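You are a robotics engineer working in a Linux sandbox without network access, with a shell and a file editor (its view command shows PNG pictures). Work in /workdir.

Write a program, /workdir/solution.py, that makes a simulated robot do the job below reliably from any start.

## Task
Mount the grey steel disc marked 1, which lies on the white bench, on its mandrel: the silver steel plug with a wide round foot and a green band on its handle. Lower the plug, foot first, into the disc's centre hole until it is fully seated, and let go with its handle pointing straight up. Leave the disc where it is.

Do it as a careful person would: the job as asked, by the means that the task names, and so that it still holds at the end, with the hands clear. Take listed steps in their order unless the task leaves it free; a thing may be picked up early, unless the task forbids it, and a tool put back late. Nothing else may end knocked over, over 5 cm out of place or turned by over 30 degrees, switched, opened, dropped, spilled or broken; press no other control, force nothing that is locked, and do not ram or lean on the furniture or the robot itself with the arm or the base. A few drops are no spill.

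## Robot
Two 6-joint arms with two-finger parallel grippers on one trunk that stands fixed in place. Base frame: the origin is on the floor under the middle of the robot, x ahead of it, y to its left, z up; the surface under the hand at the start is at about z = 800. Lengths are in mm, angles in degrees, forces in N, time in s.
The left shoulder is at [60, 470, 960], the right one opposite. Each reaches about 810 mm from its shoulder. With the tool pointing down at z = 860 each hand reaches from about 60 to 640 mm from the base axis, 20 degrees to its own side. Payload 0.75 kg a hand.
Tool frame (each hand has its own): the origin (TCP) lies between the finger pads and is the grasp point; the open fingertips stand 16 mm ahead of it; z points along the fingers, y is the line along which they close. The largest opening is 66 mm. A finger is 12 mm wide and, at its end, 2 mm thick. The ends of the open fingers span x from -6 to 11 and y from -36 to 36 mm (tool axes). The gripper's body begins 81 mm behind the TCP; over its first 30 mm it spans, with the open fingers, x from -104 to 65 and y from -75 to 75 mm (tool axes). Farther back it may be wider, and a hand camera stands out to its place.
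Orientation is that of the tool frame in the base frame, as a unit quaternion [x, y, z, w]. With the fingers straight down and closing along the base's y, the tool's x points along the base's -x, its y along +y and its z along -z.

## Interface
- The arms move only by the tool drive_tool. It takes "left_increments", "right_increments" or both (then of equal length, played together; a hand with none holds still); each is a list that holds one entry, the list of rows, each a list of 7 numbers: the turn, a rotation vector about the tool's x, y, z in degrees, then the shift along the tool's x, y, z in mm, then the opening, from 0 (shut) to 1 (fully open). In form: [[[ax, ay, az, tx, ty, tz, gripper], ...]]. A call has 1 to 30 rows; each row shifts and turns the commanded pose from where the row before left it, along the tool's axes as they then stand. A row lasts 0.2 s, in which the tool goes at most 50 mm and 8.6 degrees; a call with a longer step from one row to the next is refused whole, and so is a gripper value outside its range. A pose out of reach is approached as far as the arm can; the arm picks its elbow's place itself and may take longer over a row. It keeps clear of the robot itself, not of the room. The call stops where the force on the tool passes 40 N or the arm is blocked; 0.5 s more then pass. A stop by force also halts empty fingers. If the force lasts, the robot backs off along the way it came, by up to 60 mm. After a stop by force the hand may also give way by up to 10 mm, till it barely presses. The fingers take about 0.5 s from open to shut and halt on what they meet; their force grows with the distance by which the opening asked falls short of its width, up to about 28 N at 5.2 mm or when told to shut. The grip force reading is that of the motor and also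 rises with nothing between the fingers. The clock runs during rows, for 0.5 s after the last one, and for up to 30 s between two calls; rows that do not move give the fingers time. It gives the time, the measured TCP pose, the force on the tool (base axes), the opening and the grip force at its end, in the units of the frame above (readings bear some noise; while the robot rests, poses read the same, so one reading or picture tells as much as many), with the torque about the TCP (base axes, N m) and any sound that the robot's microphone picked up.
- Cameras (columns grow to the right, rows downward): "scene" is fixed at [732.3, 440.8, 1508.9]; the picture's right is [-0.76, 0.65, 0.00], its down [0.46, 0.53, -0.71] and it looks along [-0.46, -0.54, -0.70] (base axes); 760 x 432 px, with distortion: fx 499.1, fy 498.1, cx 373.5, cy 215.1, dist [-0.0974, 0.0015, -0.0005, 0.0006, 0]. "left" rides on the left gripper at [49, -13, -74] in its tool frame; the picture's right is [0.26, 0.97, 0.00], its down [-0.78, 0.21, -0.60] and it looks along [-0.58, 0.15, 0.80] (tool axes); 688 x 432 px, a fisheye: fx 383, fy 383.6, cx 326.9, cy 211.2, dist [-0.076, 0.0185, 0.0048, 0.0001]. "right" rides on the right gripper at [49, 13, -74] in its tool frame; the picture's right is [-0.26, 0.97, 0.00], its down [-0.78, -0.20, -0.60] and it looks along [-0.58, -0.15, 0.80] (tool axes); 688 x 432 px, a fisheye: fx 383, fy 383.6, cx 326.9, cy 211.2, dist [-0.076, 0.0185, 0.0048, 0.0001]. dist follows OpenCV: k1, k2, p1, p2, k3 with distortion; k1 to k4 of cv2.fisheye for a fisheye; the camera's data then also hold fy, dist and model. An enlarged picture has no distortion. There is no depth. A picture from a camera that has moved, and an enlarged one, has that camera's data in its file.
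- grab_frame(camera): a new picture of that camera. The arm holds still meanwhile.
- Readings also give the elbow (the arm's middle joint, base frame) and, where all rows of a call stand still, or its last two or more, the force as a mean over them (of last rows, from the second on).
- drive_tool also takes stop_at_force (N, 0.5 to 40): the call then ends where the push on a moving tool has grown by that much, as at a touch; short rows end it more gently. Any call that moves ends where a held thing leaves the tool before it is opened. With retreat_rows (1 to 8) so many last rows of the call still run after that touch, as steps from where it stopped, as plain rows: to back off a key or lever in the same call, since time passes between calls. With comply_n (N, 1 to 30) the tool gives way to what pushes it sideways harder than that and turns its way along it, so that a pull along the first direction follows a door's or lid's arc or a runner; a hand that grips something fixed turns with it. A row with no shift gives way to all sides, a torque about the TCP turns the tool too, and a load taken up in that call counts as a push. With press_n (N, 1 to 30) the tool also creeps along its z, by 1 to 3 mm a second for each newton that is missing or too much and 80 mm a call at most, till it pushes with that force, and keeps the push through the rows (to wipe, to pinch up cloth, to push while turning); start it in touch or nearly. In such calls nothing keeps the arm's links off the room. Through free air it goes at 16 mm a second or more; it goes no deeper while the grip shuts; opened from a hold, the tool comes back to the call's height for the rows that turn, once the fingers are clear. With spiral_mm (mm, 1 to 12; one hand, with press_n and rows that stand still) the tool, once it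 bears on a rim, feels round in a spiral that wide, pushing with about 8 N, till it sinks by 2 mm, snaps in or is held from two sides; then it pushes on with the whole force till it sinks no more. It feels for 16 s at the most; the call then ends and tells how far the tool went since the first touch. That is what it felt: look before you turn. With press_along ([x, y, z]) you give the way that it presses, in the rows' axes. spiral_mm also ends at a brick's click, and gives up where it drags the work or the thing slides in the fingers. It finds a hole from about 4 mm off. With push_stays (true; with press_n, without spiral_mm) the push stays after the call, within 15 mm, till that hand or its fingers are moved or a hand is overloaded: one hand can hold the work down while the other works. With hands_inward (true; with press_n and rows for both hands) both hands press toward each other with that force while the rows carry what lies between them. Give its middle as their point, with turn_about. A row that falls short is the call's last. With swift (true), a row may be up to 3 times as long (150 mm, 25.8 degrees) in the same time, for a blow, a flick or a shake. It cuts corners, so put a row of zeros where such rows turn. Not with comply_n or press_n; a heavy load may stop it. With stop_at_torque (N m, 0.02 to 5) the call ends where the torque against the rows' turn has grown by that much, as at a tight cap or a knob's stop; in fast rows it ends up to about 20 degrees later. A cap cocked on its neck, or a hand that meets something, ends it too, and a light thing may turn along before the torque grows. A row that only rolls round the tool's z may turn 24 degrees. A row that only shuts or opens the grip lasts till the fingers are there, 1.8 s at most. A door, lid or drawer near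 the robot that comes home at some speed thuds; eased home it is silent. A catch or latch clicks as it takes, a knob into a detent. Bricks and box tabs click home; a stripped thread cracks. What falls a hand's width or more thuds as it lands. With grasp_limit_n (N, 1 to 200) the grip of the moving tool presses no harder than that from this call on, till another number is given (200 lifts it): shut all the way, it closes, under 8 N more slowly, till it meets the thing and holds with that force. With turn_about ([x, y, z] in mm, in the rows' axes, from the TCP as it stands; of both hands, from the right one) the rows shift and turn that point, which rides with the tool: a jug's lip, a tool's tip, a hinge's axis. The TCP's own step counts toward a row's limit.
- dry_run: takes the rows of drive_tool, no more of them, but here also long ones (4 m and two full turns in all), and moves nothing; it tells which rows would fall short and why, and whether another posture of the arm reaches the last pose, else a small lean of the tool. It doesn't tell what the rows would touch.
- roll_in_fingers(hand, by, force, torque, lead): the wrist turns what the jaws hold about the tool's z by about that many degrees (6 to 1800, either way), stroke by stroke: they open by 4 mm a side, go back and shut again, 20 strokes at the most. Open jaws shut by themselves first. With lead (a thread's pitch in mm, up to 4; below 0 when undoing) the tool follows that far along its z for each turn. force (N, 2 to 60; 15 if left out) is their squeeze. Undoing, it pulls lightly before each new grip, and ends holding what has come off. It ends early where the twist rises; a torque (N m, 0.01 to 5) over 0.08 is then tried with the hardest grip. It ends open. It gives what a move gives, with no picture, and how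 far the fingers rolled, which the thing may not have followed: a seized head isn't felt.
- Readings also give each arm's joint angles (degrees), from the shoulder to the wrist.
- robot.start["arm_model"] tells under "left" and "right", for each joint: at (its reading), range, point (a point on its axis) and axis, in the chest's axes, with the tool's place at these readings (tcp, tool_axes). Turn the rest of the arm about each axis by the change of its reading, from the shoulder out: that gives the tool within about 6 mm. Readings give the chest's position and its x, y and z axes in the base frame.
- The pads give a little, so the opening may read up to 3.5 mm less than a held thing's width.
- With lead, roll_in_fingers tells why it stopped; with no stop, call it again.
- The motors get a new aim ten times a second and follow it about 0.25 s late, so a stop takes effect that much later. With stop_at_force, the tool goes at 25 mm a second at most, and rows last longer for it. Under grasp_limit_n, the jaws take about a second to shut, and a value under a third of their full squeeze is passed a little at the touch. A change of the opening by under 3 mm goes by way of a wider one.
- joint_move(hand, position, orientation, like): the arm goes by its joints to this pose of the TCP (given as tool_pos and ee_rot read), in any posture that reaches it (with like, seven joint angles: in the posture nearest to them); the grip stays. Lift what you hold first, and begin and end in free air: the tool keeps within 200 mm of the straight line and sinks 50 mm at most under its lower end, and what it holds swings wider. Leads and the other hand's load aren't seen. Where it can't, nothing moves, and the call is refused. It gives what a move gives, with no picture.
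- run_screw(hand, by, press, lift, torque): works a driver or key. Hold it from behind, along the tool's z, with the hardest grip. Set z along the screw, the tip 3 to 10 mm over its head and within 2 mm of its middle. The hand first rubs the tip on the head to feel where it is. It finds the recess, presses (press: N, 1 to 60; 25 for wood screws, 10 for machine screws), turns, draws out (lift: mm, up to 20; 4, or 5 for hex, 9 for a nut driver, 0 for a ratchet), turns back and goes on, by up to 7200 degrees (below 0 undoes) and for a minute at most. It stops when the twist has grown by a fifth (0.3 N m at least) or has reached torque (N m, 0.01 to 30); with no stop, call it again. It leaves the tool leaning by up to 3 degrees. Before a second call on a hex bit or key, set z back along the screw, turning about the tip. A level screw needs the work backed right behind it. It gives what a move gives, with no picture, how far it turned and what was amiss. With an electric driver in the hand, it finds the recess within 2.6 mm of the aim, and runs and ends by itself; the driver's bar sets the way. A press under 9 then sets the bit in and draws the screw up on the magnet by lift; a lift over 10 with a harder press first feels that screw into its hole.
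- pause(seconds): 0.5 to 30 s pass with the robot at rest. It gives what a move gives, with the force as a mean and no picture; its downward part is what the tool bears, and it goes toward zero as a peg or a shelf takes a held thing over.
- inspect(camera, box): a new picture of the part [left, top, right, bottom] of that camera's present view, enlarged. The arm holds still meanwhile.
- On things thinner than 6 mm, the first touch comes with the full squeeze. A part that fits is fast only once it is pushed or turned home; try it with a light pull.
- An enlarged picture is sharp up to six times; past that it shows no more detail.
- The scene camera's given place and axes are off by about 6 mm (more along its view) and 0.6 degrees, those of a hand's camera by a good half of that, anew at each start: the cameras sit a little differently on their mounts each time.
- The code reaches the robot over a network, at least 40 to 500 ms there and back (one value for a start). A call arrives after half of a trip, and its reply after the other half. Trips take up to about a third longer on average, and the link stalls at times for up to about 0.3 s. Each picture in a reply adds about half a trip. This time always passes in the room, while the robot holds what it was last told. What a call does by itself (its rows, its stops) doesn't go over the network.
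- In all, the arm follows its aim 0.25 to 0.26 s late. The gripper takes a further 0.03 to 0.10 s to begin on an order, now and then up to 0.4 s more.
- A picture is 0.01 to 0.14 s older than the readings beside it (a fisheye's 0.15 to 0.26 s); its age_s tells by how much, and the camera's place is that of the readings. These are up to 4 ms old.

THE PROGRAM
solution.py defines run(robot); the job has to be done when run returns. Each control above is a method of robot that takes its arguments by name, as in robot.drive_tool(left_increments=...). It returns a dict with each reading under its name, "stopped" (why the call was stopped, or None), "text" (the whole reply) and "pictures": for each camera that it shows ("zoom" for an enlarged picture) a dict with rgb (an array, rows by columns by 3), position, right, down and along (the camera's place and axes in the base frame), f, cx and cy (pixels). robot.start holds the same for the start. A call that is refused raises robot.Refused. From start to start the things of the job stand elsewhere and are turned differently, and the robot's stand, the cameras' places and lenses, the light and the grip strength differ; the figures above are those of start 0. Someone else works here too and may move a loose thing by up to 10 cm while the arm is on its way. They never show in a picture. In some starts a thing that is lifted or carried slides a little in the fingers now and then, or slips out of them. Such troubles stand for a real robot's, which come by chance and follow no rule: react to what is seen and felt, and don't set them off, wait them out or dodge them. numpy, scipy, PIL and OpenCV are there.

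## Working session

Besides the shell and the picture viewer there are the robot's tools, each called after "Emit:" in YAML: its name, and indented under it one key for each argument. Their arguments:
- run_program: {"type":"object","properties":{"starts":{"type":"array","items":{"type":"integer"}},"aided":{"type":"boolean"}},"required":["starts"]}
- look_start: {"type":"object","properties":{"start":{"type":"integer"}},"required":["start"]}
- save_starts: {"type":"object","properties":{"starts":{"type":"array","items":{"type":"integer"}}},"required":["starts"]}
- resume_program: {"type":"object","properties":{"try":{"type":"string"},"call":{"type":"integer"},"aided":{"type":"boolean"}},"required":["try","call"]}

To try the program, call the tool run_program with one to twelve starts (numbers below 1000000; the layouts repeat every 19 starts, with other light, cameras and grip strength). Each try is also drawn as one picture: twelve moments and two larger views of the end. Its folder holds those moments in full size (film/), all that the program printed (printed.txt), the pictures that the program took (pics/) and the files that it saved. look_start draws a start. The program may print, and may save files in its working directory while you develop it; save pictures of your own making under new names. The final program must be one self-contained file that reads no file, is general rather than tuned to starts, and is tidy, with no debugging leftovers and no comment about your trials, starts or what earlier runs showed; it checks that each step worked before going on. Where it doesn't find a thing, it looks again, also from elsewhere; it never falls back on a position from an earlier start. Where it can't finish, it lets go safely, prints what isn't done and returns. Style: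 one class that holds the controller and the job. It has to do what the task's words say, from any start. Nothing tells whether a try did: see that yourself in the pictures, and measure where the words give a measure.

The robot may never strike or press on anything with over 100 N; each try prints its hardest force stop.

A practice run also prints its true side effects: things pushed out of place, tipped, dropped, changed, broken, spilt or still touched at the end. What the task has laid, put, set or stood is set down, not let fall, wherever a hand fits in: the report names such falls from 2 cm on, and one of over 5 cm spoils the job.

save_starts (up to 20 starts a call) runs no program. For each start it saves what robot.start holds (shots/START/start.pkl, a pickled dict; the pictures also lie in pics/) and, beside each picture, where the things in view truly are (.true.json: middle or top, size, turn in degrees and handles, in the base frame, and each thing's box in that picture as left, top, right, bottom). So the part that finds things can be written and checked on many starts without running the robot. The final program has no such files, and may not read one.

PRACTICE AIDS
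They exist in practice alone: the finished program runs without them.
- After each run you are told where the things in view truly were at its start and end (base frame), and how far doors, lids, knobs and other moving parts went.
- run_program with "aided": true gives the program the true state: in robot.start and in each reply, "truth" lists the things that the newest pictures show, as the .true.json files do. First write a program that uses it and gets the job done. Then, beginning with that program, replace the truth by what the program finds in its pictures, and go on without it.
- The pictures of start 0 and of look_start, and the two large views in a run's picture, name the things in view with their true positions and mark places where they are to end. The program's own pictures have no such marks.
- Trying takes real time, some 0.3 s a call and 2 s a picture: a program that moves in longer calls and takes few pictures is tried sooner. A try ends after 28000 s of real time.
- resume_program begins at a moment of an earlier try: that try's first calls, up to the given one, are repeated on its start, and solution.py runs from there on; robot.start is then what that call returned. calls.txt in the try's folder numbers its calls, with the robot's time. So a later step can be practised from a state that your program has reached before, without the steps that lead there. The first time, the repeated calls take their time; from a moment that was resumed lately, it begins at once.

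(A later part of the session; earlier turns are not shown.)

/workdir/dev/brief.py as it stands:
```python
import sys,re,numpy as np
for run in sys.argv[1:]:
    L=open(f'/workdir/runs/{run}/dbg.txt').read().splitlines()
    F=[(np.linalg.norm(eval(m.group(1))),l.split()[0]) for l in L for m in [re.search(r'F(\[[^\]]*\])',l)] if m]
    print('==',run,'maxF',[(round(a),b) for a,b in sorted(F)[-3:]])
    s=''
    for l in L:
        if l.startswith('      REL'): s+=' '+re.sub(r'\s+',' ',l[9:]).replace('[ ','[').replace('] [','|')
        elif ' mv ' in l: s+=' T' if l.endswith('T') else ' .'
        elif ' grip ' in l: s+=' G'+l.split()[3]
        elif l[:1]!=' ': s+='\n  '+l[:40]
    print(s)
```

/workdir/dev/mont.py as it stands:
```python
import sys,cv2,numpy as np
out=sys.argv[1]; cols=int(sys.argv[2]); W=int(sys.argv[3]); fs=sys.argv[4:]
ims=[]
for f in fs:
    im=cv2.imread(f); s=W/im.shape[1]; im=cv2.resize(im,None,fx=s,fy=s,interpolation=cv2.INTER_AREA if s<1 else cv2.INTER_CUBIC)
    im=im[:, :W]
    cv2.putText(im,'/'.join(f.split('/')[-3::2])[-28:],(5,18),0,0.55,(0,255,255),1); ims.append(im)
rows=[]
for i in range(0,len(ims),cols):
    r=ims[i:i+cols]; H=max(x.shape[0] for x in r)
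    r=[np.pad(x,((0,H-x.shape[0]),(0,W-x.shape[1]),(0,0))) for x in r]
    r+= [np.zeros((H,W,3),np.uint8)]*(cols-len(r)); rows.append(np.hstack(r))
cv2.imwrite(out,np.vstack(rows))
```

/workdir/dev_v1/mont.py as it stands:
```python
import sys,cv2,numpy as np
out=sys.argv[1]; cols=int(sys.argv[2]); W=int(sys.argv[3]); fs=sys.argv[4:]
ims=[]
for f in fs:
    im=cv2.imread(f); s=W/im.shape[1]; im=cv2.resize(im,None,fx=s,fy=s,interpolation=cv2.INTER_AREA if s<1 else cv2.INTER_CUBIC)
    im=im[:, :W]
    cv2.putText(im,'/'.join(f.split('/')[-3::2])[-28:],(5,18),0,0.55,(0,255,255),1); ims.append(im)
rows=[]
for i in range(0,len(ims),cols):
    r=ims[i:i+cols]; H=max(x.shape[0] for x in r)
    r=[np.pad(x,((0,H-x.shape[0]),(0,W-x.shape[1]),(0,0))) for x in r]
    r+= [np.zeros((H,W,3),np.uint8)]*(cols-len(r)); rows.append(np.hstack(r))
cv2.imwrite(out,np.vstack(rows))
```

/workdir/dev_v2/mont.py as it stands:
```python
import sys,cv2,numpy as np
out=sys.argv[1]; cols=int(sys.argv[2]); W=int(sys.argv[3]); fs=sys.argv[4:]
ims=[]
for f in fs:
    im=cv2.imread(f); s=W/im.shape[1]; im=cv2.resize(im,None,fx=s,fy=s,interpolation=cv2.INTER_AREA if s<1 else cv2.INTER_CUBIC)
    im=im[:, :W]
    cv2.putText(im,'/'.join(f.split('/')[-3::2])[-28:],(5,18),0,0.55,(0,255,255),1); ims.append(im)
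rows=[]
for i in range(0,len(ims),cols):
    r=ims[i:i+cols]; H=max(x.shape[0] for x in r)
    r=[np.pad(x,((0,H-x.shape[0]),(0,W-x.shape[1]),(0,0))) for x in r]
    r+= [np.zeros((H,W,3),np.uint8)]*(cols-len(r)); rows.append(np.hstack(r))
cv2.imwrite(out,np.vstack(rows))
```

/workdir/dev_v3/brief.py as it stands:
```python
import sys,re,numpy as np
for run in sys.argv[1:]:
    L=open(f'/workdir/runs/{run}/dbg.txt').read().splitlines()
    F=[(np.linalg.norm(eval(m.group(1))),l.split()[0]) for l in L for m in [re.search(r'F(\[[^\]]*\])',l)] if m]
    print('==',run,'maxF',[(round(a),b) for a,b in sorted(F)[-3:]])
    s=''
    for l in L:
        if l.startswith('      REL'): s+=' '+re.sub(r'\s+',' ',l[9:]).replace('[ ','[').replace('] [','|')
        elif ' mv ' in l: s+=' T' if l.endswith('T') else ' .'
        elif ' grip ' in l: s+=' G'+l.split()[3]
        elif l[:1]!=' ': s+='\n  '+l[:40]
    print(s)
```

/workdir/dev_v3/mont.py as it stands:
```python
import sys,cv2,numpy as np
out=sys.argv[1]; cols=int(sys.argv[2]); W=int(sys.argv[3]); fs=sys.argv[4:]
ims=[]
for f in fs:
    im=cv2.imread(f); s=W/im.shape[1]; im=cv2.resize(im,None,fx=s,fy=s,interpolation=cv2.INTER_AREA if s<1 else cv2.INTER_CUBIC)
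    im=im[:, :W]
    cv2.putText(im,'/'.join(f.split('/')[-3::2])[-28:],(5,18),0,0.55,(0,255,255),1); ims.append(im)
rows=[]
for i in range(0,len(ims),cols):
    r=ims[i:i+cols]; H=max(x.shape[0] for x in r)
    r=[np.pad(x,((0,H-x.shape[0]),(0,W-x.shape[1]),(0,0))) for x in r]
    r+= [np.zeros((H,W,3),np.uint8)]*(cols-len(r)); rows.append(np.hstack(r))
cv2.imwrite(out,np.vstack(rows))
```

Emit:
run_program:
  starts: [9,14,10,8]
  aided: true

```text
start 9: the program ran to its end; ended at 275 s after 170 calls; force stops 6, the hardest at 40 N; side effects: none; picture: runs/016_start9/film.png
truly, at the start (base frame, mm): bore plug middle [501.0, -97.0, 857.0], turned 123.0 degrees; bore of disc one top [529.0, 136.0, 800.0], turned 45.0 degrees; steel disc middle [529.0, 136.0, 809.0], turned 78.0 degrees
truly, at the end (base frame, mm): bore plug middle [529.0, 136.0, 857.0], turned 165.0 degrees; bore of disc one top [529.0, 136.0, 800.0], turned 45.0 degrees; lot card middle [380.0, -630.0, 800.0]; ink pad middle [500.0, -640.0, 808.0], turned 0.0 degrees; steel disc middle [529.0, 136.0, 809.0], turned 78.0 degrees; demagnetiser switch middle [610.0, -611.0, 839.0], turned to 8.0 degrees (shut 8.0, open -8.0)
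truly, parts that move: demagnetiser switch turns from 8 (shut) to -8 (open) degrees: 8 at the start, 8 to 8 on the way, 8 at the end
drive_tool stopped in row 5 (left hand): the force on the tool passed its limit at 40 N (the readings [[-14.1, 9.6, -7.9], [0.4, -0.2, 0.2]] bore=[528.0, 137.0, 864.0]/2 stee=[529.0, 136.0, 809.0]/0
Trouble: stopped in row 5 (left hand): the force on the tool passed its limit at 40 N (the readings are from after the stop); the commanded pose is now the measured one.
HANDOVER
Trouble: the arm does not lift the plug this far out.
HANDOVER
   STOP drive_tool stopped in row 4 (left hand): the force on the tool passed its limit at 40 N (the readings [[-3.5, 2.8, -5.1], [0.7, 0.1, 0.1]] bore=[528.0, 137.0, 865.0]/2 stee=[529.0, 136.0, 809.0]/0
Trouble: stopped in row 4 (left hand): the force on the tool passed its limit at 40 N (the readings are from after the stop); the commanded pose is now the measured one.
HANDOVER
Trouble: the arm does not lift the plug this far out.
HANDOVER
   STOP drive_tool stopped in row 4 (left hand): the force on the tool passed its limit at 40 N (the readings [[-4.2, 3.4, -4.7], [-0.3, -0.5, -0.4]] bore=[527.0, 137.0, 865.0]/2 stee=[529.0, 136.0, 809.0]/0
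Trouble: stopped in row 4 (left hand): the force on the tool passed its limit at 40 N (the readings are from after the stop); the commanded pose is now the measured one.
HANDOVER
   STOP drive_tool stopped in row 5 (left hand): the force on the tool passed its limit at 40 N (the readings [[-4.4, 2.7, -5.5], [-0.6, 0.6, -0.1]] bore=[527.0, 137.0, 865.0]/2 stee=[529.0, 136.0, 809.0]/0
Trouble: stopped in row 5 (left hand): the force on the tool passed its limit at 40 N (the readings are from after the stop); the commanded pose is now the measured one.
HANDOVER
   STOP drive_tool stopped in row 5 (left hand): the force on the tool passed its limit at 40 N (the readings [[-5.2, 2.8, -4.3], [0.0, -1.0, -0.3]] bore=[527.0, 137.0, 865.0]/2 stee=[529.0, 136.0, 809.0]/0
Trouble: stopped in row 5 (left hand): the force on the tool passed its limit at 40 N (the readings are from after the stop); the commanded pose is now the measured one.
HANDOVER
   STOP drive_tool stopped in row 5 (left hand): the force on the tool passed its limit at 40 N (the readings [[-2.9, 2.6, -5.5], [-0.5, -0.4, -0.4]] bore=[527.0, 137.0, 865.0]/2 stee=[529.0, 136.0, 809.0]/0
Trouble while clearing away: stopped in row 5 (left hand): the force on the tool passed its limit at 40 N (the readings are from after the stop); the commanded pose is now the measured one.
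Not done: the plug is not seated in the disc marked 1.

start 14: the program ran to its end; ended at 631 s after 463 calls; force stops 8, the hardest at 40 N; side effects: disc was pushed out of place; picture: runs/016_start14/film.png
truly, at the start (base frame, mm): bore plug middle [517.0, -186.0, 857.0], turned -102.0 degrees; bore of disc one top [442.0, 212.0, 800.0], turned 136.0 degrees; lot card middle [380.0, -790.0, 801.0]; lot card middle [380.0, -630.0, 800.0]; rubber stamp middle [480.0, -800.0, 837.0], turned -90.0 degrees; steel disc middle [442.0, 212.0, 809.0], turned 169.0 degrees; ink pad middle [500.0, -640.0, 808.0], turned 0.0 degrees; lot letter wheel middle [554.0, -1000.0, 926.0], turned to -60.0 degrees (shut -60.0, open 60.0); demagnetiser start key middle [609.0, -764.0, 840.0], slid to -0.0 (shut 0.0, open 4.0); press ram middle [582.0, -1000.0, 956.0], slid to 0.0 (shut 0.0, open 45.0); demagnetiser switch middle [610.0, -611.0, 839.0], turned to 8.0 degrees (shut 8.0, open -8.0)
truly, at the end (base frame, mm): bore plug middle [391.0, 246.0, 857.0], turned -67.0 degrees; bore of disc one top [391.0, 246.0, 800.0], turned 136.0 degrees; steel disc middle [391.0, 246.0, 809.0], turned 169.0 degrees; lot card middle [380.0, -630.0, 800.0]; ink pad middle [500.0, -640.0, 808.0], turned 0.0 degrees; demagnetiser switch middle [610.0, -611.0, 839.0], turned to 8.0 degrees (shut 8.0, open -8.0)
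truly, parts that move: lot letter wheel turns from -60 (shut) to 60 (open) degrees: -60 at the start, -60 to -60 on the way, -60 at the end; demagnetiser start key slides from 0 (shut) to 4 (open) mm: -0 at the start, -0 to -0 on the way, -0 at the end; press ram slides from 0 (shut) to 45 (open) mm: 0 at the start, 0 to 0 on the way, 0 at the end; demagnetiser switch turns from 8 (shut) to -8 (open) degrees: 8 at the start, 8 to 8 on the way, 8 at the end
the tool passed its limit at 40 N (the readings are from after the stop); the commanded pose is now the measured one.
HANDOVER
   STOP drive_tool stopped in row 6 (left hand): the force on the tool passed its limit at 40 N (the readings [[-2.9, 0.4, -0.9], [0.2, -0.1, -0.7]] bore=[421.0, 226.0, 859.0]/1 stee=[421.0, 225.0, 809.0]/0
Trouble: stopped in row 6 (left hand): the force on the tool passed its limit at 40 N (the readings are from after the stop); the commanded pose is now the measured one.
HANDOVER
   STOP drive_tool stopped in row 6 (left hand): the force on the tool passed its limit at 40 N (the readings [[-7.2, 3.1, -1.8], [-0.8, 0.2, 0.1]] bore=[415.0, 231.0, 859.0]/1 stee=[415.0, 230.0, 809.0]/0
Trouble: stopped in row 6 (left hand): the force on the tool passed its limit at 40 N (the readings are from after the stop); the commanded pose is now the measured one.
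HANDOVER
   STOP drive_tool stopped in row 5 (left hand): the force on the tool passed its limit at 40 N (the readings [[-2.3, 0.6, -2.9], [-0.4, 0.5, 0.6]] bore=[408.0, 235.0, 859.0]/1 stee=[409.0, 234.0, 809.0]/0
Trouble: stopped in row 5 (left hand): the force on the tool passed its limit at 40 N (the readings are from after the stop); the commanded pose is now the measured one.
HANDOVER
   STOP drive_tool stopped in row 5 (left hand): the force on the tool passed its limit at 40 N (the readings [[-6.2, 4.2, -2.0], [0.9, -0.6, 0.4]] bore=[402.0, 239.0, 860.0]/1 stee=[403.0, 238.0, 809.0]/0
Trouble: stopped in row 5 (left hand): the force on the tool passed its limit at 40 N (the readings are from after the stop); the commanded pose is now the measured one.
HANDOVER
   STOP drive_tool stopped in row 5 (left hand): the force on the tool passed its limit at 40 N (the readings [[-2.7, 1.1, 0.7], [0.1, 0.0, 0.1]] bore=[397.0, 243.0, 860.0]/1 stee=[397.0, 242.0, 809.0]/0
Trouble: stopped in row 5 (left hand): the force on the tool passed its limit at 40 N (the readings are from after the stop); the commanded pose is now the measured one.
HANDOVER
   STOP drive_tool stopped in row 5 (left hand): the force on the tool passed its limit at 40 N (the readings [[-7.0, 4.1, 2.4], [1.2, 0.2, 0.3]] bore=[390.0, 247.0, 860.0]/1 stee=[391.0, 246.0, 809.0]/0
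Trouble while clearing away: stopped in row 5 (left hand): the force on the tool passed its limit at 40 N (the readings are from after the stop); the commanded pose is now the measured one.
Not done: the plug is not seated in the disc marked 1.

start 10: the program ran to its end; ended at 324 s after 202 calls; force stops 9, the hardest at 40 N; side effects: none; picture: runs/016_start10/film.png
truly, at the start (base frame, mm): bore plug middle [479.0, -217.0, 857.0], turned -111.0 degrees; bore of disc one top [509.0, 85.0, 800.0], turned -75.0 degrees; steel disc middle [509.0, 85.0, 809.0], turned -42.0 degrees
truly, at the end (base frame, mm): bore plug middle [499.0, 95.0, 857.0], turned -72.0 degrees; bore of disc one top [499.0, 95.0, 800.0], turned -75.0 degrees; lot card middle [330.0, -680.0, 800.0]; steel disc middle [499.0, 95.0, 809.0], turned -42.0 degrees; ink pad middle [450.0, -690.0, 808.0], turned 0.0 degrees; demagnetiser switch middle [560.0, -661.0, 839.0], turned to 8.0 degrees (shut 8.0, open -8.0)
truly, parts that move: demagnetiser switch turns from 8 (shut) to -8 (open) degrees: 8 at the start, 8 to 8 on the way, 8 at the end
rce on the tool passed its limit at 40 N (the readings are from after the stop); the commanded pose is now the measured one.
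HANDOVER
   STOP drive_tool stopped in row 4 (left hand): the force on the tool passed its limit at 40 N (the readings [[-1.3, 1.6, -0.8], [0.0, -0.7, -0.7]] bore=[505.0, 89.0, 858.0]/1 stee=[505.0, 89.0, 809.0]/0
Trouble: stopped in row 4 (left hand): the force on the tool passed its limit at 40 N (the readings are from after the stop); the commanded pose is now the measured one.
HANDOVER
   STOP drive_tool stopped in row 5 (left hand): the force on the tool passed its limit at 40 N (the readings [[-2.3, 2.6, -0.6], [0.8, 0.2, 0.2]] bore=[503.0, 91.0, 858.0]/1 stee=[503.0, 90.0, 809.0]/0
Trouble: stopped in row 5 (left hand): the force on the tool passed its limit at 40 N (the readings are from after the stop); the commanded pose is now the measured one.
HANDOVER
   STOP drive_tool stopped in row 4 (left hand): the force on the tool passed its limit at 40 N (the readings [[-0.9, 0.5, -0.7], [1.4, 0.0, -0.3]] bore=[502.0, 92.0, 858.0]/1 stee=[503.0, 91.0, 809.0]/0
Trouble: stopped in row 4 (left hand): the force on the tool passed its limit at 40 N (the readings are from after the stop); the commanded pose is now the measured one.
HANDOVER
   STOP drive_tool stopped in row 4 (left hand): the force on the tool passed its limit at 40 N (the readings [[-1.4, 0.9, -0.9], [0.7, -1.2, -0.1]] bore=[501.0, 93.0, 858.0]/1 stee=[501.0, 93.0, 809.0]/0
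Trouble: stopped in row 4 (left hand): the force on the tool passed its limit at 40 N (the readings are from after the stop); the commanded pose is now the measured one.
HANDOVER
   STOP drive_tool stopped in row 4 (left hand): the force on the tool passed its limit at 40 N (the readings [[-1.3, 0.8, -0.6], [-0.1, 0.6, 0.3]] bore=[500.0, 94.0, 858.0]/1 stee=[500.0, 93.0, 809.0]/0
Trouble: stopped in row 4 (left hand): the force on the tool passed its limit at 40 N (the readings are from after the stop); the commanded pose is now the measured one.
HANDOVER
   STOP drive_tool stopped in row 5 (left hand): the force on the tool passed its limit at 40 N (the readings [[-6.6, 6.5, 1.1], [-0.4, -0.7, -0.5]] bore=[498.0, 96.0, 858.0]/1 stee=[498.0, 95.0, 809.0]/0
Trouble while clearing away: stopped in row 5 (left hand): the force on the tool passed its limit at 40 N (the readings are from after the stop); the commanded pose is now the measured one.
Not done: the plug is not seated in the disc marked 1.

start 8: the program ran to its end; ended at 558 s after 316 calls; force stops 0; side effects: none; picture: runs/016_start8/film.png
truly, at the start (base frame, mm): bore plug middle [411.0, -5.0, 857.0], turned -50.0 degrees; bore of disc one top [422.0, 164.0, 800.0], turned 41.0 degrees; steel disc middle [422.0, 164.0, 809.0], turned 74.0 degrees
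truly, at the end (base frame, mm): bore plug middle [422.0, 164.0, 857.0], turned -40.0 degrees; bore of disc one top [422.0, 164.0, 800.0], turned 41.0 degrees; lot card middle [330.0, -630.0, 800.0]; steel disc middle [422.0, 164.0, 809.0], turned 74.0 degrees; ink pad middle [450.0, -640.0, 808.0], turned 0.0 degrees; demagnetiser switch middle [560.0, -611.0, 839.0], turned to 8.0 degrees (shut 8.0, open -8.0)
truly, parts that move: demagnetiser switch turns from 8 (shut) to -8 (open) degrees: 8 at the start, 8 to 8 on the way, 8 at the end
PICK right 39.7
HANDOVER
Trouble: the plug has slid in the fingers.
PICK right 20
HANDOVER
PICK left 26.7
Trouble: the plug has slid in the fingers.
PICK left 32.0
Trouble: the plug has slid in the fingers.
PICK left 30.5
BIAS -1.0
BIAS -0.5
Trouble: the disc is not under the plug.
HANDOVER
PICK left 20.0
BIAS -1.0
BIAS -0.5
BIAS 0.0
BIAS 1.6
BIAS 3.0
BIAS -1.5
BIAS 1.6
The foot is 0.9 mm above the bottom, 0.9 mm off centre, leaning 0.3 degrees.
Done: the plug is seated in the disc marked 1.
```

```bash
cd /workdir; python3 dev/brief.py 016_start8 016_start9 016_start10 016_start14 | cut -c1-700 | grep -v -e HANDOVER -e "Trouble: stopped"
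```

```text
== 016_start8 maxF [(27, 'c274'), (27, 'c176'), (33, 'c215')]
 . .
  PICK right 39.73753267500506 (62.0,) (ar . . . G0.0
  Trouble: the plug has slid in the finger .
  PICK right 20 (50.0,) (array([415.3,  -0 . . . G0.0
  PICK left 26.70028373352952 (62.0,) (arr . . . . G0.0 . . . T G1.0 .
  Trouble: the plug has slid in the finger
  PICK left 31.985211102670455 (62.0,) (ar . . . G0.0 . . . T G1.0 .
  Trouble: the plug has slid in the finger
  PICK left 30.464638533369452 (62.0,) (ar . . . . G0.0 . . .
  BIAS -1.0  [-2.7 -5.6 29.8|-0.3 -0.1] . .  [2.6 -0.2 23.7|0.1 0.1] .  [-0.3 -0.2 22.5|-0.2 -0.2] T  [-0.7 -1.5 19.6|2.4 -1.3] . . .  [0.1 -0.4 23.6|1. -0.8] T  [5.9 -3.1 19. |-0.3 0.1] T  [5.4 -2.1 22.6|0.1 -0.2] . . .  [-0.9 0.4 22. |0.4 0. ] .  [0.5 0.5 22.9|0.2 -0.1] T  [0.6 0.5 19. |0.7 -1.8] T T  [0.1 0.4 18.8|1.5 -1.6] T T  [-0.7 1.8 8.3|0. -0.4] T  [-0.9 1.9 0.8|0.2 -0.1] T T T
  BIAS -0.5  [-2.1 -3.2 29.8|-0.2 -0.2] . . .  [0.3 -1.4 22.9|-0.2 0.1] T  [1.2 -2.4 19.5|0.6 -0.4] T  [2.1 -3.1 26. |-0.1 -0.1] . .  [0.8 -0. 23.5|-0.1 0. ] T  [0.5 -0.8 19.5|1.7 -1.3] . .  [0.9 2.2 23.1|0.9 0.1] .  [0.6 -0.4 23.4|-0.5 -0.3] T  [-0.2 -0.5 19.1|2.2 -2.1] T T  [0.5 -0.6 20. |2.7 -2.9] . . .  [1.9 1. 23.6|0.6 0.1] .  [-0.7 -0.7 22.1|0.1 -0.3] T  [-0.2 -1. 18.4|1.1 -0.8] T T  [0.3 -0.2 19.8|3.6 -4.1] . .  [1.7 3.3 22.9|0.6 -0.8] . .  [-0.7 0.4 22.5|0.3 -0.4] T  [-5.2 -1.7 10.7|4.8 0.1] T  [0.8 2.5 21.9|-4.6 0.6] . .  [0.3 -1.7 22.6|0.4 0.2] T  [-0. -0.1 18. |1.6 -1.4] T T  [57.6 113.8 6.8|-2.4 2. ] T
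  Trouble: the disc is not under the plug.
  PICK left 20.0 (62.0,) (array([405.7, 31 . . . G0.0 . . . . . . . .
  BIAS -1.0  [-2.3 -12.9 27.1|0.4 -0.1] . .  [1.8 -0.6 23.2|-0.1 -0. ] T  [2.2 0.9 19.4|0.7 -2.1] T T  [-0.2 0. 11.8|0.2 1.6] T T  [-0.4 0.4 8.5|1.7 -0.8] T T  [-0.1 0.4 0.5|0.4 0.1] T T T
  BIAS -0.5  [-0.9 -0.7 30. |-0.2 0.1] . . .  [1.7 -1.2 23. |-0.4 0.1] T  [2.1 -0.5 19.2|0.3 -1. ] T T  [2.8 -0.5 19.5|0.5 -0.7] T  [3.5 -0.8 23.9|-0.4 0.2] .  [1. -0.2 23.5|-0.2 -0.1] T  [0. 0.3 8.4|0.2 -0.2] T  [-0. 0.3 0.9|0.6 -0.5] T T T
  BIAS 0.0  [-0.8 -0.9 30.4|-0.1 -0. ] .  [0.6 0.5 22.2|-0.2 -0. ] T  [-0.2 0.1 10. |0.1 0. ] T  [-0.2 0.4 0.7|0.1 -0.1] T T T
  BIAS 1.6  [-0.4 -0.6 31.8|0.5 -0.7] . . .  [0.1 1.9 22.7|-0.2 0. ] .  [-0.3 0.4 23.1|-0.3 0. ] T  [0.2 -0. 8.6|-0.9 1. ] T T  [0.1 -0.1 1.6|-0.4 0.5] T  [0.1 0.1 0.7|0.4 -0.3] T T T
  BIAS 3.0  [0.7 -3. 32. |-0.5 0.4] .  [-1.3 0.7 22.8|-0.3 0.2] T  [0.1 -0. 9.9|-0.8 1. ] T T  [-0.2 0.1 4.8|0.3 0.2] T  [-0.1 0.2 0.8|0.5 -0.4] T T T
  BIAS -1.5  [-0.4 -1.9 31.9|-0.1 0.1] . .  [2. -0. 23.2|-0.3 -0.1] T  [3.5 -0.7 19.5|0.5 -0.9] T  [4.6 -1.7 29.1|0. 0.5] . .  [1.8 1.1 22.4|-0.1 -0.4] .  [1.5 0. 22.9|-0. -0.2] T  [2.2 -0.6 19.4|0.7 -1.4] T T  [-0.1 0.3 9.1|0. -0.2] T  [-0. 0.4 0.8|0.5 -0.1] T T T
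  BIAS 1.6  [-0.6 -1.3 32.9|0.3 -0.6] .  [-1.2 1.9 22.2|0.1 -0.1] T  [0.2 -0.1 10.2|0.1 0.4] T  [0.2 -0.1 0.6|0.1 -0.2] G1.0 . .  [-0.8 0.5 0.9|0.2 -0.2]
  The foot is 0.9 mm above the bottom, 0.9 .
  Done: the plug is seated in the disc mar
== 016_start9 maxF [(33, 'c59'), (34, 'c154'), (34, 'c53')]
 . .
  PICK right 25 (50.0,) (array([503.7, -89 . . . G0.0
  PICK left 41.642496011343404 (62.0,) (ar . . . . G0.0 . . . .
  BIAS -1.0  [11.9 9.9 32.4|-0. 0.5] .  [-0.2 0.3 22.5|0.3 0.5] T  [0.5 0.3 18.7|0.3 -0.9] T T  [-0.5 1. 7. |0.6 -0.9] T  [-0.3 0.5 6.3|1.7 -1. ] T T  [-0.3 2.2 4.3|1. -0.5] T  [-0.9 2.2 4. |1. -0.9] T T  [-1.7 2.4 1.1|0.7 -0.4] T T T
  BIAS -0.5  [0.5 -2.2 30. |1.1 -1.8] . .  [0.7 1.4 23.3|-0. 0.1] .  [1.1 -1.6 23.7|-0.1 0.1] T  [2.4 -3.8 18.8|-1.1 0.8] T  [3.1 -5.9 26.3|-0.1 0.1] .  [0.5 -0.4 24.3|-0.1 0.1] T  [1.7 -4.1 19.1|-0.2 -0.1] T  [2.7 -5.6 25.5|-0. 0.2] . . .  [0.9 -1.6 18.8|-0.5 0.9] T T  [1.7 -3.3 18.6|-1.3 1.3] T  [2.4 -3.5 24.6|-0.2 0.2] . .  [0.1 -0.2 23. |-0. 0.] T  [-0.1 -1.1 18.5|1. -0.9] T T  [-0. -0.3 19.3|2.7 -2.9] T T  [-0.9 0.1 18. |1.5 -1.2] T T  [-1.4 0.7 5.7|0.4 -0.1] T  [-2.4 1.6 5.6|2. -1.8] T T  [-1.3 0.9 1.2|1. -0.8] T T T
  BIAS 0.0
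  Trouble: the disc is not under the plug. T G1.0 . . .  [-2.5 1.9 14.5|9.7 -9. ]
  The foot is 14.5 mm above the bottom, 3.
  STANDUP (array([523.5, 137.6, 811.9]), a . . . T T G0.0 T T T T T G0.0
  BIAS -1.0  [-0.1 0. 1. |-0.8 0.3] T T T
  BIAS -0.5  [-0.6 0.2 16.5|1. -0.2]
  Trouble: the arm does not lift the plug 
  Trouble: the arm does not lift the plug 
  Trouble while clearing away: stopped in  T G1.0 . .
  Not done: the plug is not seated in the 
== 016_start10 maxF [(29, 'c90'), (29, 'c199'), (31, 'c156')]
 . .
  PICK right 33.75071704479821 (62.0,) (ar . . . G0.0
  PICK left 42.0 (62.0,) (array([352.6,  1 . . . . G0.0 . . . .
  BIAS -1.0  [5.2 0.4 31.2|0.2 0.3] . .  [1. 1. 22.7|0. -0.] .  [0.8 0. 22.4|0.2 -0.2] T  [0.8 0.5 19.7|1.8 -2.1] . .  [0.4 2.2 23.7|0.6 -1.3] .  [0.8 -0.4 23. |-0. 0.] T  [0.6 0.1 19.9|2.3 -2.7] . . .  [0.5 2.5 22.7|1.1 -1.9] . . .  [1. 2. 22.8|0.3 -0.3] . . .  [1.4 -2.3 24. |-0.2 0. ] . . .  [0.3 0.9 21.1|0.2 0.2] .  [-0.1 -1. 22.2|0.3 -0.2] T  [-0.1 -0.8 19.8|2.9 -2.2] . .  [0.9 1.6 22.9|0.9 -0.6] .  [-0.3 0.4 22. |0.4 -0.3] T  [-1. 1.2 14.3|2.2 -1.5] T T  [-1.4 2.2 6.4|0.9 -0.6] T  [-1.4 2.1 6. |1.1 -1.3] T T  [-1.2 2.5 1.6|1. -0.9] T T
  Trouble: the plug is not to be seen in t
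  PICK left 42.0 (62.0,) (array([352.9,  1 . . . G0.0 . . .
  BIAS -1.0  [-6. -8.5 30.9|0.1 0.2] . .  [1. -1.4 23.5|0.1 -0.2] T  [2.4 -3. 19.1|-0.2 -0. ] T  [1.8 -3.1 25.3|0.1 0.4] . .  [1.1 0.1 22.1|-0.1 -0.5] T  [0.7 0.8 19.3|1.8 -1.6] T T  [-0.3 0.4 18.2|1.2 -1.1] T T  [0.1 -0.6 19. |1.3 -1.5] T  [-0.5 -0. 25.4|0.9 -0.3] T  [0.1 0.5 19.1|2.5 -2.1] T T  [0.8 0. 18.8|0.6 -0.7] T T  [-1.4 1.7 6.7|0.4 -0.5] T  [-1.6 1.9 6.3|1. -1.1] T T  [-1.3 1.8 2.6|0.8 -0.9] T T  [-2.2 2.9 0.5|1.3 -1. ] T T T
  BIAS -0.5  [0.8 -0.9 30.9|0.4 -1. ] . . .  [1.3 0.8 23.2|0.2 0. ] T  [0.4 0.1 18.5|1.5 -2. ] T T  [1.5 0.3 8.6|-0.6 0.4] T  [-3. 3.7 4.6|3.6 -2.4]
  Trouble while clearing away: stopped in  T G1.0 . .
  Not done: the plug is not seated in the 
== 016_start14 maxF [(38, 'c151'), (39, 'c436'), (40, 'c303')]
 . .
  PICK right 20 (50.0,) (array([ 504.6, -1 . . . G0.0
  PICK left 25.949431320913416 (62.0,) (ar . . . . G0.0 . . .
  BIAS -1.0  [-18.5 9. 32.3|-0.2 0.2] .  [-0.9 2.4 28.9|-2.2 -0.7] . . .  [0. 0.4 23. |-0.1 -0.1] T  [0.4 0.3 19.4|2.6 -1.7] T T  [0.1 0.6 19.5|3.9 -2.2] . .  [-0.2 2.8 22.3|1.7 -1.7] .  [0.8 0.2 22.6|0. -0.3] T  [-0.8 0.8 9.5|1.2 -0.9] T T  [-0.6 0.8 3. |0.8 -0.6] T  [-1. 1. 2.9|1.2 -0.7] T T  [-0.9 1. 0.9|1. -0.5] T T T
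  BIAS -0.5  [1.3 -2.4 31.2|0.2 -0.4] .  [-1.1 0.4 24. |0.4 0.3] .  [1. -0.6 23.5|-0.2 -0. ] T  [-0.7 0.9 12.7|2.6 -1.2] T T  [-1.1 1.3 4.3|1.2 -0.2] T T  [-0.8 1.3 0.9|0.9 -0.4] T T T
  BIAS 0.0  [-1.7 -1.7 30.9|-0.1 -0.5] .  [1.5 0.3 22.1|0.5 0.1] T  [-3.1 1.8 10.9|-0. 0.] T  [-3.6 2.2 5.2|1.1 -0.8] T  [-1.7 0.4 24.9|-0.5 0.3] . .  [1.6 -0.9 23.1|0.1 -0.3] .  [-0.5 0.1 23.5|0.2 -0.1] T  [-2.3 1. 10.4|0.2 -0.3] T  [-2.8 1.4 4.8|1.1 -0.9] T T  [-2.9 1.6 0.8|0.7 -0.5] T T T
  BIAS 1.6
  Trouble: the disc is not under the plug.
  PICK left 22.613383929175182 (62.0,) (ar . . . G0.0 . . .
  BIAS -1.0  [-18.8 6.4 33.1|0.1 -0.2] . . .  [0.8 -0.9 23. |-0.2 0.2] T  [0.3 0.1 9.9|0.4 -0.1] T  [0.3 -0.1 1.1|-0.7 0.4] T T T
  BIAS -0.5  [-0.1 0.2 2.1|-1.3 0.7] T T  [-0.2 0.2 0.6|-0.2 0.1] T T T
  BIAS 0.0  [-0.5 0.4 29.4|0.2 -0.1] .  [1. 0.2 22.5|0.2 -0.2] T  [-0.9 0.7 9.3|0.6 -0.5] T  [-0. 0.5 0.7|-0. 0.1] T T T
  BIAS 1.6  [-0.7 -1.4 29. |0. -0.4] . . .  [-0.7 2.4 23.8|0.1 -0.2] .  [-1.5 1.7 23.5|0.2 -0.1] T  [-2.6 2.5 17.9|2.8 -2.4] T  [-4.2 5.6 23.9|0.7 -1.1] . .  [-1.9 1.6 22.1|0.1 -0.1] T  [-1.9 1.3 17. |1.6 -1.7] T T  [-1.3 0.5 4.5|0. 0.1] T  [-1.2 0.5 0.8|0.1 -0.1] T T T
  BIAS 3.0  [0.8 0.1 29.8|0.5 0.4] .  [-2.7 2.7 23.7|0.2 0.1] T  [-2.9 3.3 17.9|2.7 -2.6] T  [-3.2 4.8 25.2|0.3 -0.6] .  [-2. 2.9 23.3|-0. -0.2] T  [-2.8 2.4 17.9|2.4 -1.7] T  [-3. 2.9 26.5|0.2 -0.4] T  [-2.9 2.7 17.7|3. -2.1] T  [-2.8 2.6 25.7|-0.2 0.2] T  [-2.2 3.1 17.9|2.5 -2.4] T  [-3. 2.9 26.3|0.5 -0.3] T  [-2.3 3.4 18. |2. -2.3] T  [-2.6 2.8 27.2|0.4 -0.4] . .  [-2. 3.1 23.3|0.1 -0.3] T  [-2.7 3.7 18. |2.1 -2.6] T  [-3.1 4.1 25.8|-0.1 -0. ] . .  [-2.4 2.1 23.2|0.2 -0. ] T  [-3.3 3.5 18. |2.5 -2.4] T  [-3.3 5.4 25.9|0.3 0. ] .  [-2.1 3.2 23.7|-0. -0.4] T  [-4.1 3.7 18.1|2.9 -2.3] T  [-4.8 4.9 25.4|0.5 -0.4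] .  [-2. 2.8 22.5|0.1 -0.3] T  [-3.7 2.7 17.9|2.5 -1.7] T
  Trouble: the disc is not under the plug.
  PICK left 20.93250924251581 (62.0,) (arr . . . . G0.0 . . . .
  BIAS -1.0  [-19.7 7.2 32.3|0.6 -0.2] . . .  [-0.4 0.3 30.5|0.1 -0.4] . . .  [-0.4 0.3 22.3|0.1 -0.2] T  [0.3 0.1 9.1|0.2 -0.1] T  [0.4 -0. 2.3|-0.8 0.4] T  [0.4 -0.1 0.8|0.1 -0.1] T T T
  BIAS -0.5  [0. 0. 10.5|-2.1 1.8] T T  [0.1 0. 0.7|-0.1 -0.1] T T T
  BIAS 0.0  [-0.1 -0.1 3. |-0.9 0.4] T  [0. 0.1 0.8|0.1 -0.1] T T T
  BIAS 1.6  [-0.3 0.1 4.2|-0.8 0.9] T T  [-0.3 0.3 0.4|0. 0.] T T T
  BIAS 3.0  [-0.3 0.3 3.1|-0.9 0.5] T  [-0.4 0.3 0.3|0.1 -0.3] T T T
  BIAS -1.5  [-0.5 0.7 10.2|-2.4 1.8] T T  [-0.9 1. 6. |0.3 -0.7] T  [-0.9 1. 5.9|0.3 -0.5] T T  [-0.8 0.8 0.4|-0. 0.2] T T T
  BIAS 1.6  [0.9 -0.9 27.4|0.2 -0.8] . .  [-2.1 1.4 22.9|0.2 -0.1] T  [-3.1 2.8 18.2|3. -2.7] T  [-5.3 5.7 24.5|1.1 -1. ] . .  [-2.4 2.1 22.9|0.2 -0.4] .  [-2.4 2.1 23. |0.1 -0.3] T  [-3.2 3.4 18.2|3.5 -3.2] T  [-4.3 6.1 23.9|0.6 -0.6] . . .  [-2.5 2.3 22.4|0.3 -0.3] . .  [-3.2 1.3 22.7|0.4 -0.1] . . .  [-3. 1.4 23. |0.3 -0.1] .  [-2.8 1.3 23.4|0.2 -0. ] T  [-3.3 2.3 18.3|3.1 -2.5] T  [-5. 4.7 25. |0.5 -0.6] . . .  [-2.9 2.8 22.2|0.4 -0.5] . .  [-2.2 2. 22.6|0.1 -0.2] T  [-2.6 2.9 18.4|2.4 -2.3] T  [-4.2 5.5 25.8|0.9 -1.1] . . .  [-3.3 3.3 21.5|0.3 -0.5] .  [-2.1 1.6 23.2|0.1 -0.2] T  [-2.6 3. 18.3|2.2 -2.4] T  [-5.1 5.6 25.7|1.1 -0.9] . . .  [-2.4 2.7 22.6|0.1 -0.4] .  [-2.1 2.2 22.9|0. -0.
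  Trouble: the plug does not go into the h
  BIAS -1.0  [-2.9 1.3 22.5|0.3 -0.1] . . .  [-1.1 1.1 22.2|0.3 -0.2] . . .  [-0.5 1. 21.6|0.5 -0.1] . . .  [-1.1 0.1 21.7|0.4 -0.2] .  [0.5 -0.5 23. |0.1 -0.1] T  [-0.6 0.6 8.4|0.1 -0.1] T  [-0.4 0.5 0.6|-0.5 0.2] T T
  Trouble while clearing away: stopped in  T G1.0 . .
  Not done: the plug is not seated in the 
```

```bash
cd /workdir; grep -h "   disc v" -A1 runs/016_start14/dbg.txt | grep -v '^--' | sed -e 's/array//g' -e 's/  */ /g' | paste - - | cut -c1-150 | sed -n '8,50p'; grep -n "not under" -B6 runs/016_start14/dbg.txt runs/016_start8/dbg.txt runs/016_start9/dbg.txt | cut -c1-260
```

```text
 disc v22_c57.jpg [(([449.3, 201.6, 801. ]), ([-0., 0.]), '92/0.94')] 	 REL [-0.2 2.8 22.3] [ 1.7 -1.7]
 disc v23_c59.jpg [(([448.9, 200.9, 800.3]), ([-0. , 0.1]), '100/0.91')] 	 REL [ 0.8 0.2 22.6] [ 0. -0.3]
 disc v24_c61.jpg [(([449.3, 200.9, 799.9]), ([0., 0.]), '58/0.97')] 	 REL [-0.8 0.8 9.5] [ 1.2 -0.9]
 disc v25_c64.jpg [(([449.1, 200.3, 800.5]), ([0., 0.]), '50/0.94')] 	 REL [-0.6 0.8 3. ] [ 0.8 -0.6]
 disc v26_c66.jpg [(([449.6, 199.8, 799.8]), ([0., 0.]), '56/0.97')] 	 REL [-1. 1. 2.9] [ 1.2 -0.7]
 disc v27_c69.jpg [(([449.3, 199.2, 800.7]), ([0., 0.]), '60/1.00')] 	 REL [-0.9 1. 0.9] [ 1. -0.5]
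 disc v28_c73.jpg [(([449.1, 200.7, 800.9]), ([-0.2, 0.1]), '77/0.96')] 	 REL [ 1.3 -2.4 31.2] [ 0.2 -0.4]
 disc v29_c75.jpg [(([448.9, 199.8, 799.3]), ([ 0. , -0.1]), '93/0.95')] 	 REL [-1.1 0.4 24. ] [0.4 0.3]
 disc v30_c77.jpg [(([449. , 199.6, 800.4]), ([ 0., -0.]), '88/0.92')] 	 REL [ 1. -0.6 23.5] [-0.2 -0. ]
 disc v31_c79.jpg [(([448.8, 199.5, 799.8]), ([0., 0.]), '71/1.00')] 	 REL [-0.7 0.9 12.7] [ 2.6 -1.2]
 disc v32_c82.jpg [(([449.4, 198. , 800.5]), ([0., 0.]), '70/1.00')] 	 REL [-1.1 1.3 4.3] [ 1.2 -0.2]
 disc v33_c85.jpg [(([449.1, 197.4, 800. ]), ([0., 0.]), '67/1.00')] 	 REL [-0.8 1.3 0.9] [ 0.9 -0.4]
 disc v34_c89.jpg [(([450.5, 198.8, 801.3]), ([ 0.6, -0.1]), '53/0.93')] 	 REL [-1.7 -1.7 30.9] [-0.1 -0.5]
 disc v35_c91.jpg [(([448.9, 199.3, 800.1]), ([-0.2, -0. ]), '65/0.90')] 	 REL [ 1.5 0.3 22.1] [0.5 0.1]
 disc v36_c93.jpg [(([451.5, 196.6, 799.2]), ([-0., -0.]), '69/1.00')] 	 REL [-3.1 1.8 10.9] [-0. 0.]
 disc v37_c95.jpg [(([452.4, 196.2, 799.8]), ([-0., 0.]), '68/1.00')] 	 REL [-3.6 2.2 5.2] [ 1.1 -0.8]
 disc v38_c97.jpg [(([450.6, 198. , 800.8]), ([0., 0.]), '54/0.89')] 	 REL [-1.7 0.4 24.9] [-0.5 0.3]
 disc v39_c100.jpg [(([449.5, 199.2, 800.4]), ([-0.1, 0.1]), '60/0.94')] 	 REL [ 1.6 -0.9 23.1] [ 0.1 -0.3]
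 disc v40_c102.jpg [(([449.5, 199.1, 799.8]), ([-0. , 0.1]), '59/0.92')] 	 REL [-0.5 0.1 23.5] [ 0.2 -0.1]
 disc v41_c104.jpg [(([450.6, 197.8, 799.4]), ([-0., -0.]), '67/1.00')] 	 REL [-2.3 1. 10.4] [ 0.2 -0.3]
 disc v42_c106.jpg [(([451.2, 197.1, 799.9]), ([-0., -0.]), '67/1.00')] 	 REL [-2.8 1.4 4.8] [ 1.1 -0.9]
 disc v43_c109.jpg [(([451.2, 196.3, 800.2]), ([-0., -0.]), '64/1.00')] 	 REL [-2.9 1.6 0.8] [ 0.7 -0.5]
 disc v44_c113.jpg [] [(23, 0.26), (23, 0.24), (24, 0.24), (24, 0.22), (23, 0.24), (25, 0.19), (22, 0.17), (24, 0.2), (21, 0.17), (27, 0.25), (23, 0.5
Trouble: the disc is not under the plug.	 disc v46_c115.jpg [(([432.6, 209.7, 796.7]), ([ 0.2, -0.1]), '207/0.74')] 
 mark 0.97	 disc v47_c117.jpg [(([432.7, 209.7, 796.7]), ([ 0.2, -0.1]), '206/0.74')] 
 PLACE ('left', ([450.7, 196.6, 833.5])) [390. 50. 800.] [534, 616]	 disc v56_c138.jpg [(([448.7, 204.6, 798.4]), ([-0.1, -0. ]), '69/0.95')] 
 REL [-18.8 6.4 33.1] [ 0.1 -0.2]	 disc v57_c142.jpg [(([448.5, 204.8, 800.2]), ([ 0., -0.]), '79/0.88')] 
 REL [ 0.8 -0.9 23. ] [-0.2 0.2]	 disc v58_c144.jpg [] [(37, 0.9), (2, 0.1), (3, 0.15), (1, 0.04), (0, 0.0), (3, 0.1), (14, 0.15), (13, 0.13), (13, 0.
 disc v59_c145.jpg [(([448.2, 204.3, 799.6]), ([0., 0.]), '66/0.94')] 	 REL [0.3 0.1 9.9] [ 0.4 -0.1]
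 disc v60_c147.jpg [] [(1, 0.05), (2, 0.1), (1, 0.04), (1, 0.05), (2, 0.07), (4, 0.13), (5, 0.16), (3, 0.08), (6, 0.19), (1, 0.03), (12, 0.12), (12, 0
 REL [ 0.3 -0.1 1.1] [-0.7 0.4]	 disc v62_c152.jpg [] [(38, 0.93), (14, 0.14), (19, 0.18), (14, 0.14), (15, 0.15), (12, 0.12), (3, 0.12), (0, 0.0), (4
 disc v63_c153.jpg [(([444.2, 208. , 799.9]), ([ 0.4, -0.2]), '58/0.95')] 	 REL [-0.1 0.2 2.1] [-1.3 0.7]
 disc v64_c156.jpg [] [(40, 0.95), (10, 0.1), (12, 0.12), (12, 0.12), (12, 0.12), (15, 0.14), (2, 0.08), (5, 0.18), (4, 0.13), (5, 0.17), (5, 0.15)]	 
 REL [-0.2 0.2 0.6] [-0.2 0.1]	 disc v66_c161.jpg [(([445.6, 208.2, 800.4]), ([ 0.2, -0.4]), '83/0.87')] 
 REL [-0.5 0.4 29.4] [ 0.2 -0.1]	 disc v67_c163.jpg [(([444.6, 207.7, 799.9]), ([-0.1, 0.1]), '91/0.96')] 
 REL [ 1. 0.2 22.5] [ 0.2 -0.2]	 disc v68_c165.jpg [(([445.4, 207.1, 800. ]), ([-0., 0.]), '49/0.96')] 
 REL [-0.9 0.7 9.3] [ 0.6 -0.5]	 disc v69_c167.jpg [] [(40, 0.93), (12, 0.11), (15, 0.14), (10, 0.1), (13, 0.13), (13, 0.12), (7, 0.21), (1, 0.04), (3
 disc v70_c168.jpg [(([445. , 206.8, 799.6]), ([0., 0.]), '62/0.97')] 	 REL [-0. 0.5 0.7] [-0. 0.1]
 disc v71_c172.jpg [(([445.8, 208.1, 800.8]), ([0.3, 0.3]), '86/0.90')] 	 REL [-0.7 -1.4 29. ] [ 0. -0.4]
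 disc v72_c176.jpg [(([446. , 208.4, 799.7]), ([-0., -0.]), '67/0.79')] 	 REL [-0.7 2.4 23.8] [ 0.1 -0.2]
 disc v73_c178.jpg [(([446.1, 208.2, 800. ]), ([-0., -0.]), '63/0.97')] 	 REL [-1.5 1.7 23.5] [ 0.2 -0.1]
 disc v74_c180.jpg [(([446.3, 207.6, 800.1]), ([-0., -0.]), '59/0.97')] 	 REL [-2.6 2.5 17.9] [ 2.8 -2.4]
 disc v75_c182.jpg [(([446.2, 207.2, 800.6]), ([-0., -0.]), '67/0.97')] 	 REL [-4.2 5.6 23.9] [ 0.7 -1.1]
runs/016_start14/dbg.txt-204- c112 t=167.2 mv l [456.6 190.8 892.3] d=7 err [ 0.8 -1.1  3.2] [-0.4 -0.5  0.1] lead [ 0.  -3.2 -0.5 -0.2 -0.2 -0.1] q3,5=130,-28 F[7.8, -5.2, -20.8] w17.7 T
runs/016_start14/dbg.txt-205-BIAS 1.6
runs/016_start14/dbg.txt-206-   plug v44_c113.jpg (array([450.7, 196.6, 833.5]), array([ 1.2, -1.3]), '137/0.87') bore=[446.0, 208.0, 889.0]/2 stee=[442.0, 212.0, 809.0]/0 cpu 0.2 
runs/016_start14/dbg.txt-207-      hold [59.4  2.1 20. ] [-51.7  -0.7]
runs/016_start14/dbg.txt-208-   disc v44_c113.jpg [] [(23, 0.26), (23, 0.24), (24, 0.24), (24, 0.22), (23, 0.24), (25, 0.19), (22, 0.17), (24, 0.2), (21, 0.17), (27, 0.25), (23, 0.55), (26, 0.62), (35, 0.97), (21, 0.27), (22, 0.27), (23, 0.3), (25, 0.32), (12,
runs/016_start14/dbg.txt-209-   disc v45_c114.jpg [] [(27, 0.2), (23, 0.17), (27, 0.2), (25, 0.19), (29, 0.21), (25, 0.2), (25, 0.2), (23, 0.18), (32, 0.28), (22, 0.2), (29, 1.0)]
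runs/016_start14/dbg.txt:210:Trouble: the disc is not under the plug.
--
runs/016_start14/dbg.txt-482-      REL [-3.7  2.7 17.9] [ 2.5 -1.7]
runs/016_start14/dbg.txt-483- c245 t=349.2 mv l [449.8 196.  906.5] d=9 err [0.1 0.5 1.1] [ 0.5  0.3 -0.2] lead [ 0.1 -3.   0.2  0.3 -1.9 -0. ] q3,5=134,-37 F[12.8, -9.0, -17.7] w17.4 T
runs/016_start14/dbg.txt-484-   plug v104_c246.jpg (array([442.5, 203.8, 825.9]), array([-0.2, -0.3]), '104/0.84') bore=[437.0, 217.0, 882.0]/1 stee=[438.0, 215.0, 809.0]/0 cpu 0.1 
runs/016_start14/dbg.txt-485-      hold [79.7  3.6 20.3] [-53.3  -1.7]
runs/016_start14/dbg.txt-486-   disc v104_c246.jpg [] [(39, 1.0), (40, 0.24), (26, 0.17), (36, 0.21), (24, 0.14), (28, 0.17)]
runs/016_start14/dbg.txt-487-   disc v105_c247.jpg [] [(32, 1.0)]
runs/016_start14/dbg.txt:488:Trouble: the disc is not under the plug.
--
runs/016_start8/dbg.txt-289-      REL [ 57.6 113.8   6.8] [-2.4  2. ]
runs/016_start8/dbg.txt-290- c170 t=299.5 mv l [410.1 146.7 879.6] d=19 err [ 0.6  0.3 -0.3] [ 0.2 -0.1  0.2] lead [-0.3 -3.2 -0.9 -0.4 -0.6  0.4] q3,5=134,-48 F[-3.2, 1.8, -21.3] w23.2 T
runs/016_start8/dbg.txt-291-   plug v62_c171.jpg (array([423.9, 146.2, 825.3]), array([-2.2, -1.8]), '89/0.54') bore=[425.0, 161.0, 881.0]/3 stee=[422.0, 164.0, 809.0]/0 cpu 1.2 
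runs/016_start8/dbg.txt-292-      hold [48.2  8.7 26.5] [-54.3  -3.1]
runs/016_start8/dbg.txt-293-   disc v62_c171.jpg [] [(57, 0.28), (58, 0.29), (57, 0.28), (46, 0.26), (57, 0.28), (27, 0.18), (29, 0.21), (26, 0.17), (25, 0.19), (42, 0.27), (23, 0.21), (18, 0.17), (13, 0.12), (22, 0.22), (25, 0.2), (77, 0.42), (76, 0.41), (60,
runs/016_start8/dbg.txt-294-   disc v63_c172.jpg [] [(56, 0.27), (55, 0.26), (63, 0.3), (43, 0.21), (60, 0.28), (13, 0.11), (35, 0.24), (16, 0.16), (45, 0.31), (15, 0.15), (48, 0.33), (48, 0.33), (49, 0.33), (47, 0.33), (49, 0.34)]
runs/016_start8/dbg.txt:295:Trouble: the disc is not under the plug.
--
runs/016_start9/dbg.txt-197- c110 t=183.9 mv l [519.8 131.6 897.6] d=12 err [-0.4 -0.4 -0.9] [-0.2 -0.2 -0.1] lead [ 0.1 -4.2 -0.9  0.2 -0.1 -0.3] q3,5=114,-41 F[5.4, -2.8, -21.3] w23.4 T
runs/016_start9/dbg.txt-198-BIAS 0.0
runs/016_start9/dbg.txt-199-   plug v43_c111.jpg (array([521. , 129.5, 829.3]), array([ 1. , -0.9]), '116/0.68') bore=[530.0, 135.0, 887.0]/1 stee=[529.0, 136.0, 809.0]/0 cpu 0.5 
runs/016_start9/dbg.txt-200-      hold [64.6 -0.4 19.4] [-55.7  -0.1]
runs/016_start9/dbg.txt-201-   disc v43_c111.jpg [] [(16, 0.22), (20, 0.24), (20, 0.27), (11, 0.11), (19, 0.26), (12, 0.23), (13, 0.28), (14, 0.24), (11, 0.23), (14, 0.24)]
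runs/016_start9/dbg.txt-202-   disc v44_c112.jpg [] [(30, 0.21), (29, 0.21), (26, 0.18), (29, 0.21), (24, 0.16), (30, 1.0)]
runs/016_start9/dbg.txt:203:Trouble: the disc is not under the plug.
```

```bash
cd /workdir; sed -n '276,292p' runs/016_start8/dbg.txt | cut -c1-240; python3 dev/mont.py /tmp/m.jpg 3 1500 runs/016_start8/v60_c16*.jpg runs/016_start8/v61_c16*.jpg runs/016_start8/v62_c171.jpg runs/016_start14/v37_c95.jpg runs/016_start14/v44_c113.jpg runs/016_start14/v74_c180.jpg
```

```text
      hold [50.6  4.  24.5] [-54.3  -0.3]
   disc v59_c164.jpg [(array([416.7, 147.9, 799.8]), array([-0.1, -0.1]), '76/0.89')] 
      REL [ 0.3 -1.7 22.6] [0.4 0.2]
 c165 t=288.3 mv l [409.3 149.4 864.8] d=14 err [ 1.  -1.8  8.8] [-1.  -0.8 -0.2] lead [-0.1  0.3 -0.5  0.4 -0.5 -0.6] q3,5=134,-50 F[-11.4, 8.2, 12.2] w23.2 T
   plug v60_c166.jpg (array([416.4, 147.2, 818. ]), array([ 1.7, -1.4]), '115/0.68') bore=[424.0, 162.0, 875.0]/2 stee=[422.0, 164.0, 809.0]/0 cpu 0.5 
      hold [51.6  4.2 21.2] [-55.3  -0.3]
   disc v60_c166.jpg [(array([416.4, 147.3, 799.9]), array([0.1, 0. ]), '73/0.99')] 
      REL [-0.  -0.1 18. ] [ 1.6 -1.4]
 c167 t=292.9 mv l [405.1 152.5 867.7] d=9 err [-0.5 -2.1  1.9] [-0.5  0.   0. ] lead [-0.5 -0.5  0.2 -0.4 -0.8 -0.1] q3,5=136,-63 F[6.1, -4.1, 2.4] w23.2 T
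 c168 t=295.3 mv l [408.  149.8 859.3] d=11 err [-0.2 -1.2  1.3] [-0.3 -0.4 -0.2] lead [-0.3 -3.2 -0.9 -0.1 -0.2 -0.2] q3,5=135,-58 F[-2.0, 2.7, -20.8] w23.2 T
   plug v61_c169.jpg (array([419.6, 143.6, 806.6]), array([-2.4,  2. ]), '103/0.61') bore=[422.0, 164.0, 863.0]/0 stee=[422.0, 164.0, 809.0]/0 cpu 0.7 
      hold [49.1  4.7 25.5] [-54.5  -0.5]
   disc v61_c169.jpg [(array([362. ,  29.8, 799.8]), array([-0.,  0.]), '52/0.56')] 
      REL [ 57.6 113.8   6.8] [-2.4  2. ]
 c170 t=299.5 mv l [410.1 146.7 879.6] d=19 err [ 0.6  0.3 -0.3] [ 0.2 -0.1  0.2] lead [-0.3 -3.2 -0.9 -0.4 -0.6  0.4] q3,5=134,-48 F[-3.2, 1.8, -21.3] w23.2 T
   plug v62_c171.jpg (array([423.9, 146.2, 825.3]), array([-2.2, -1.8]), '89/0.54') bore=[425.0, 161.0, 881.0]/3 stee=[422.0, 164.0, 809.0]/0 cpu 1.2 
      hold [48.2  8.7 26.5] [-54.3  -3.1]
```

View /tmp/m.jpg

```text
read_image /tmp/m.jpg failed: ret.returncode=1, ret.stderr=b'convert: the picture is 4500x3000 pixels; each side may be at most 4096\n'
```

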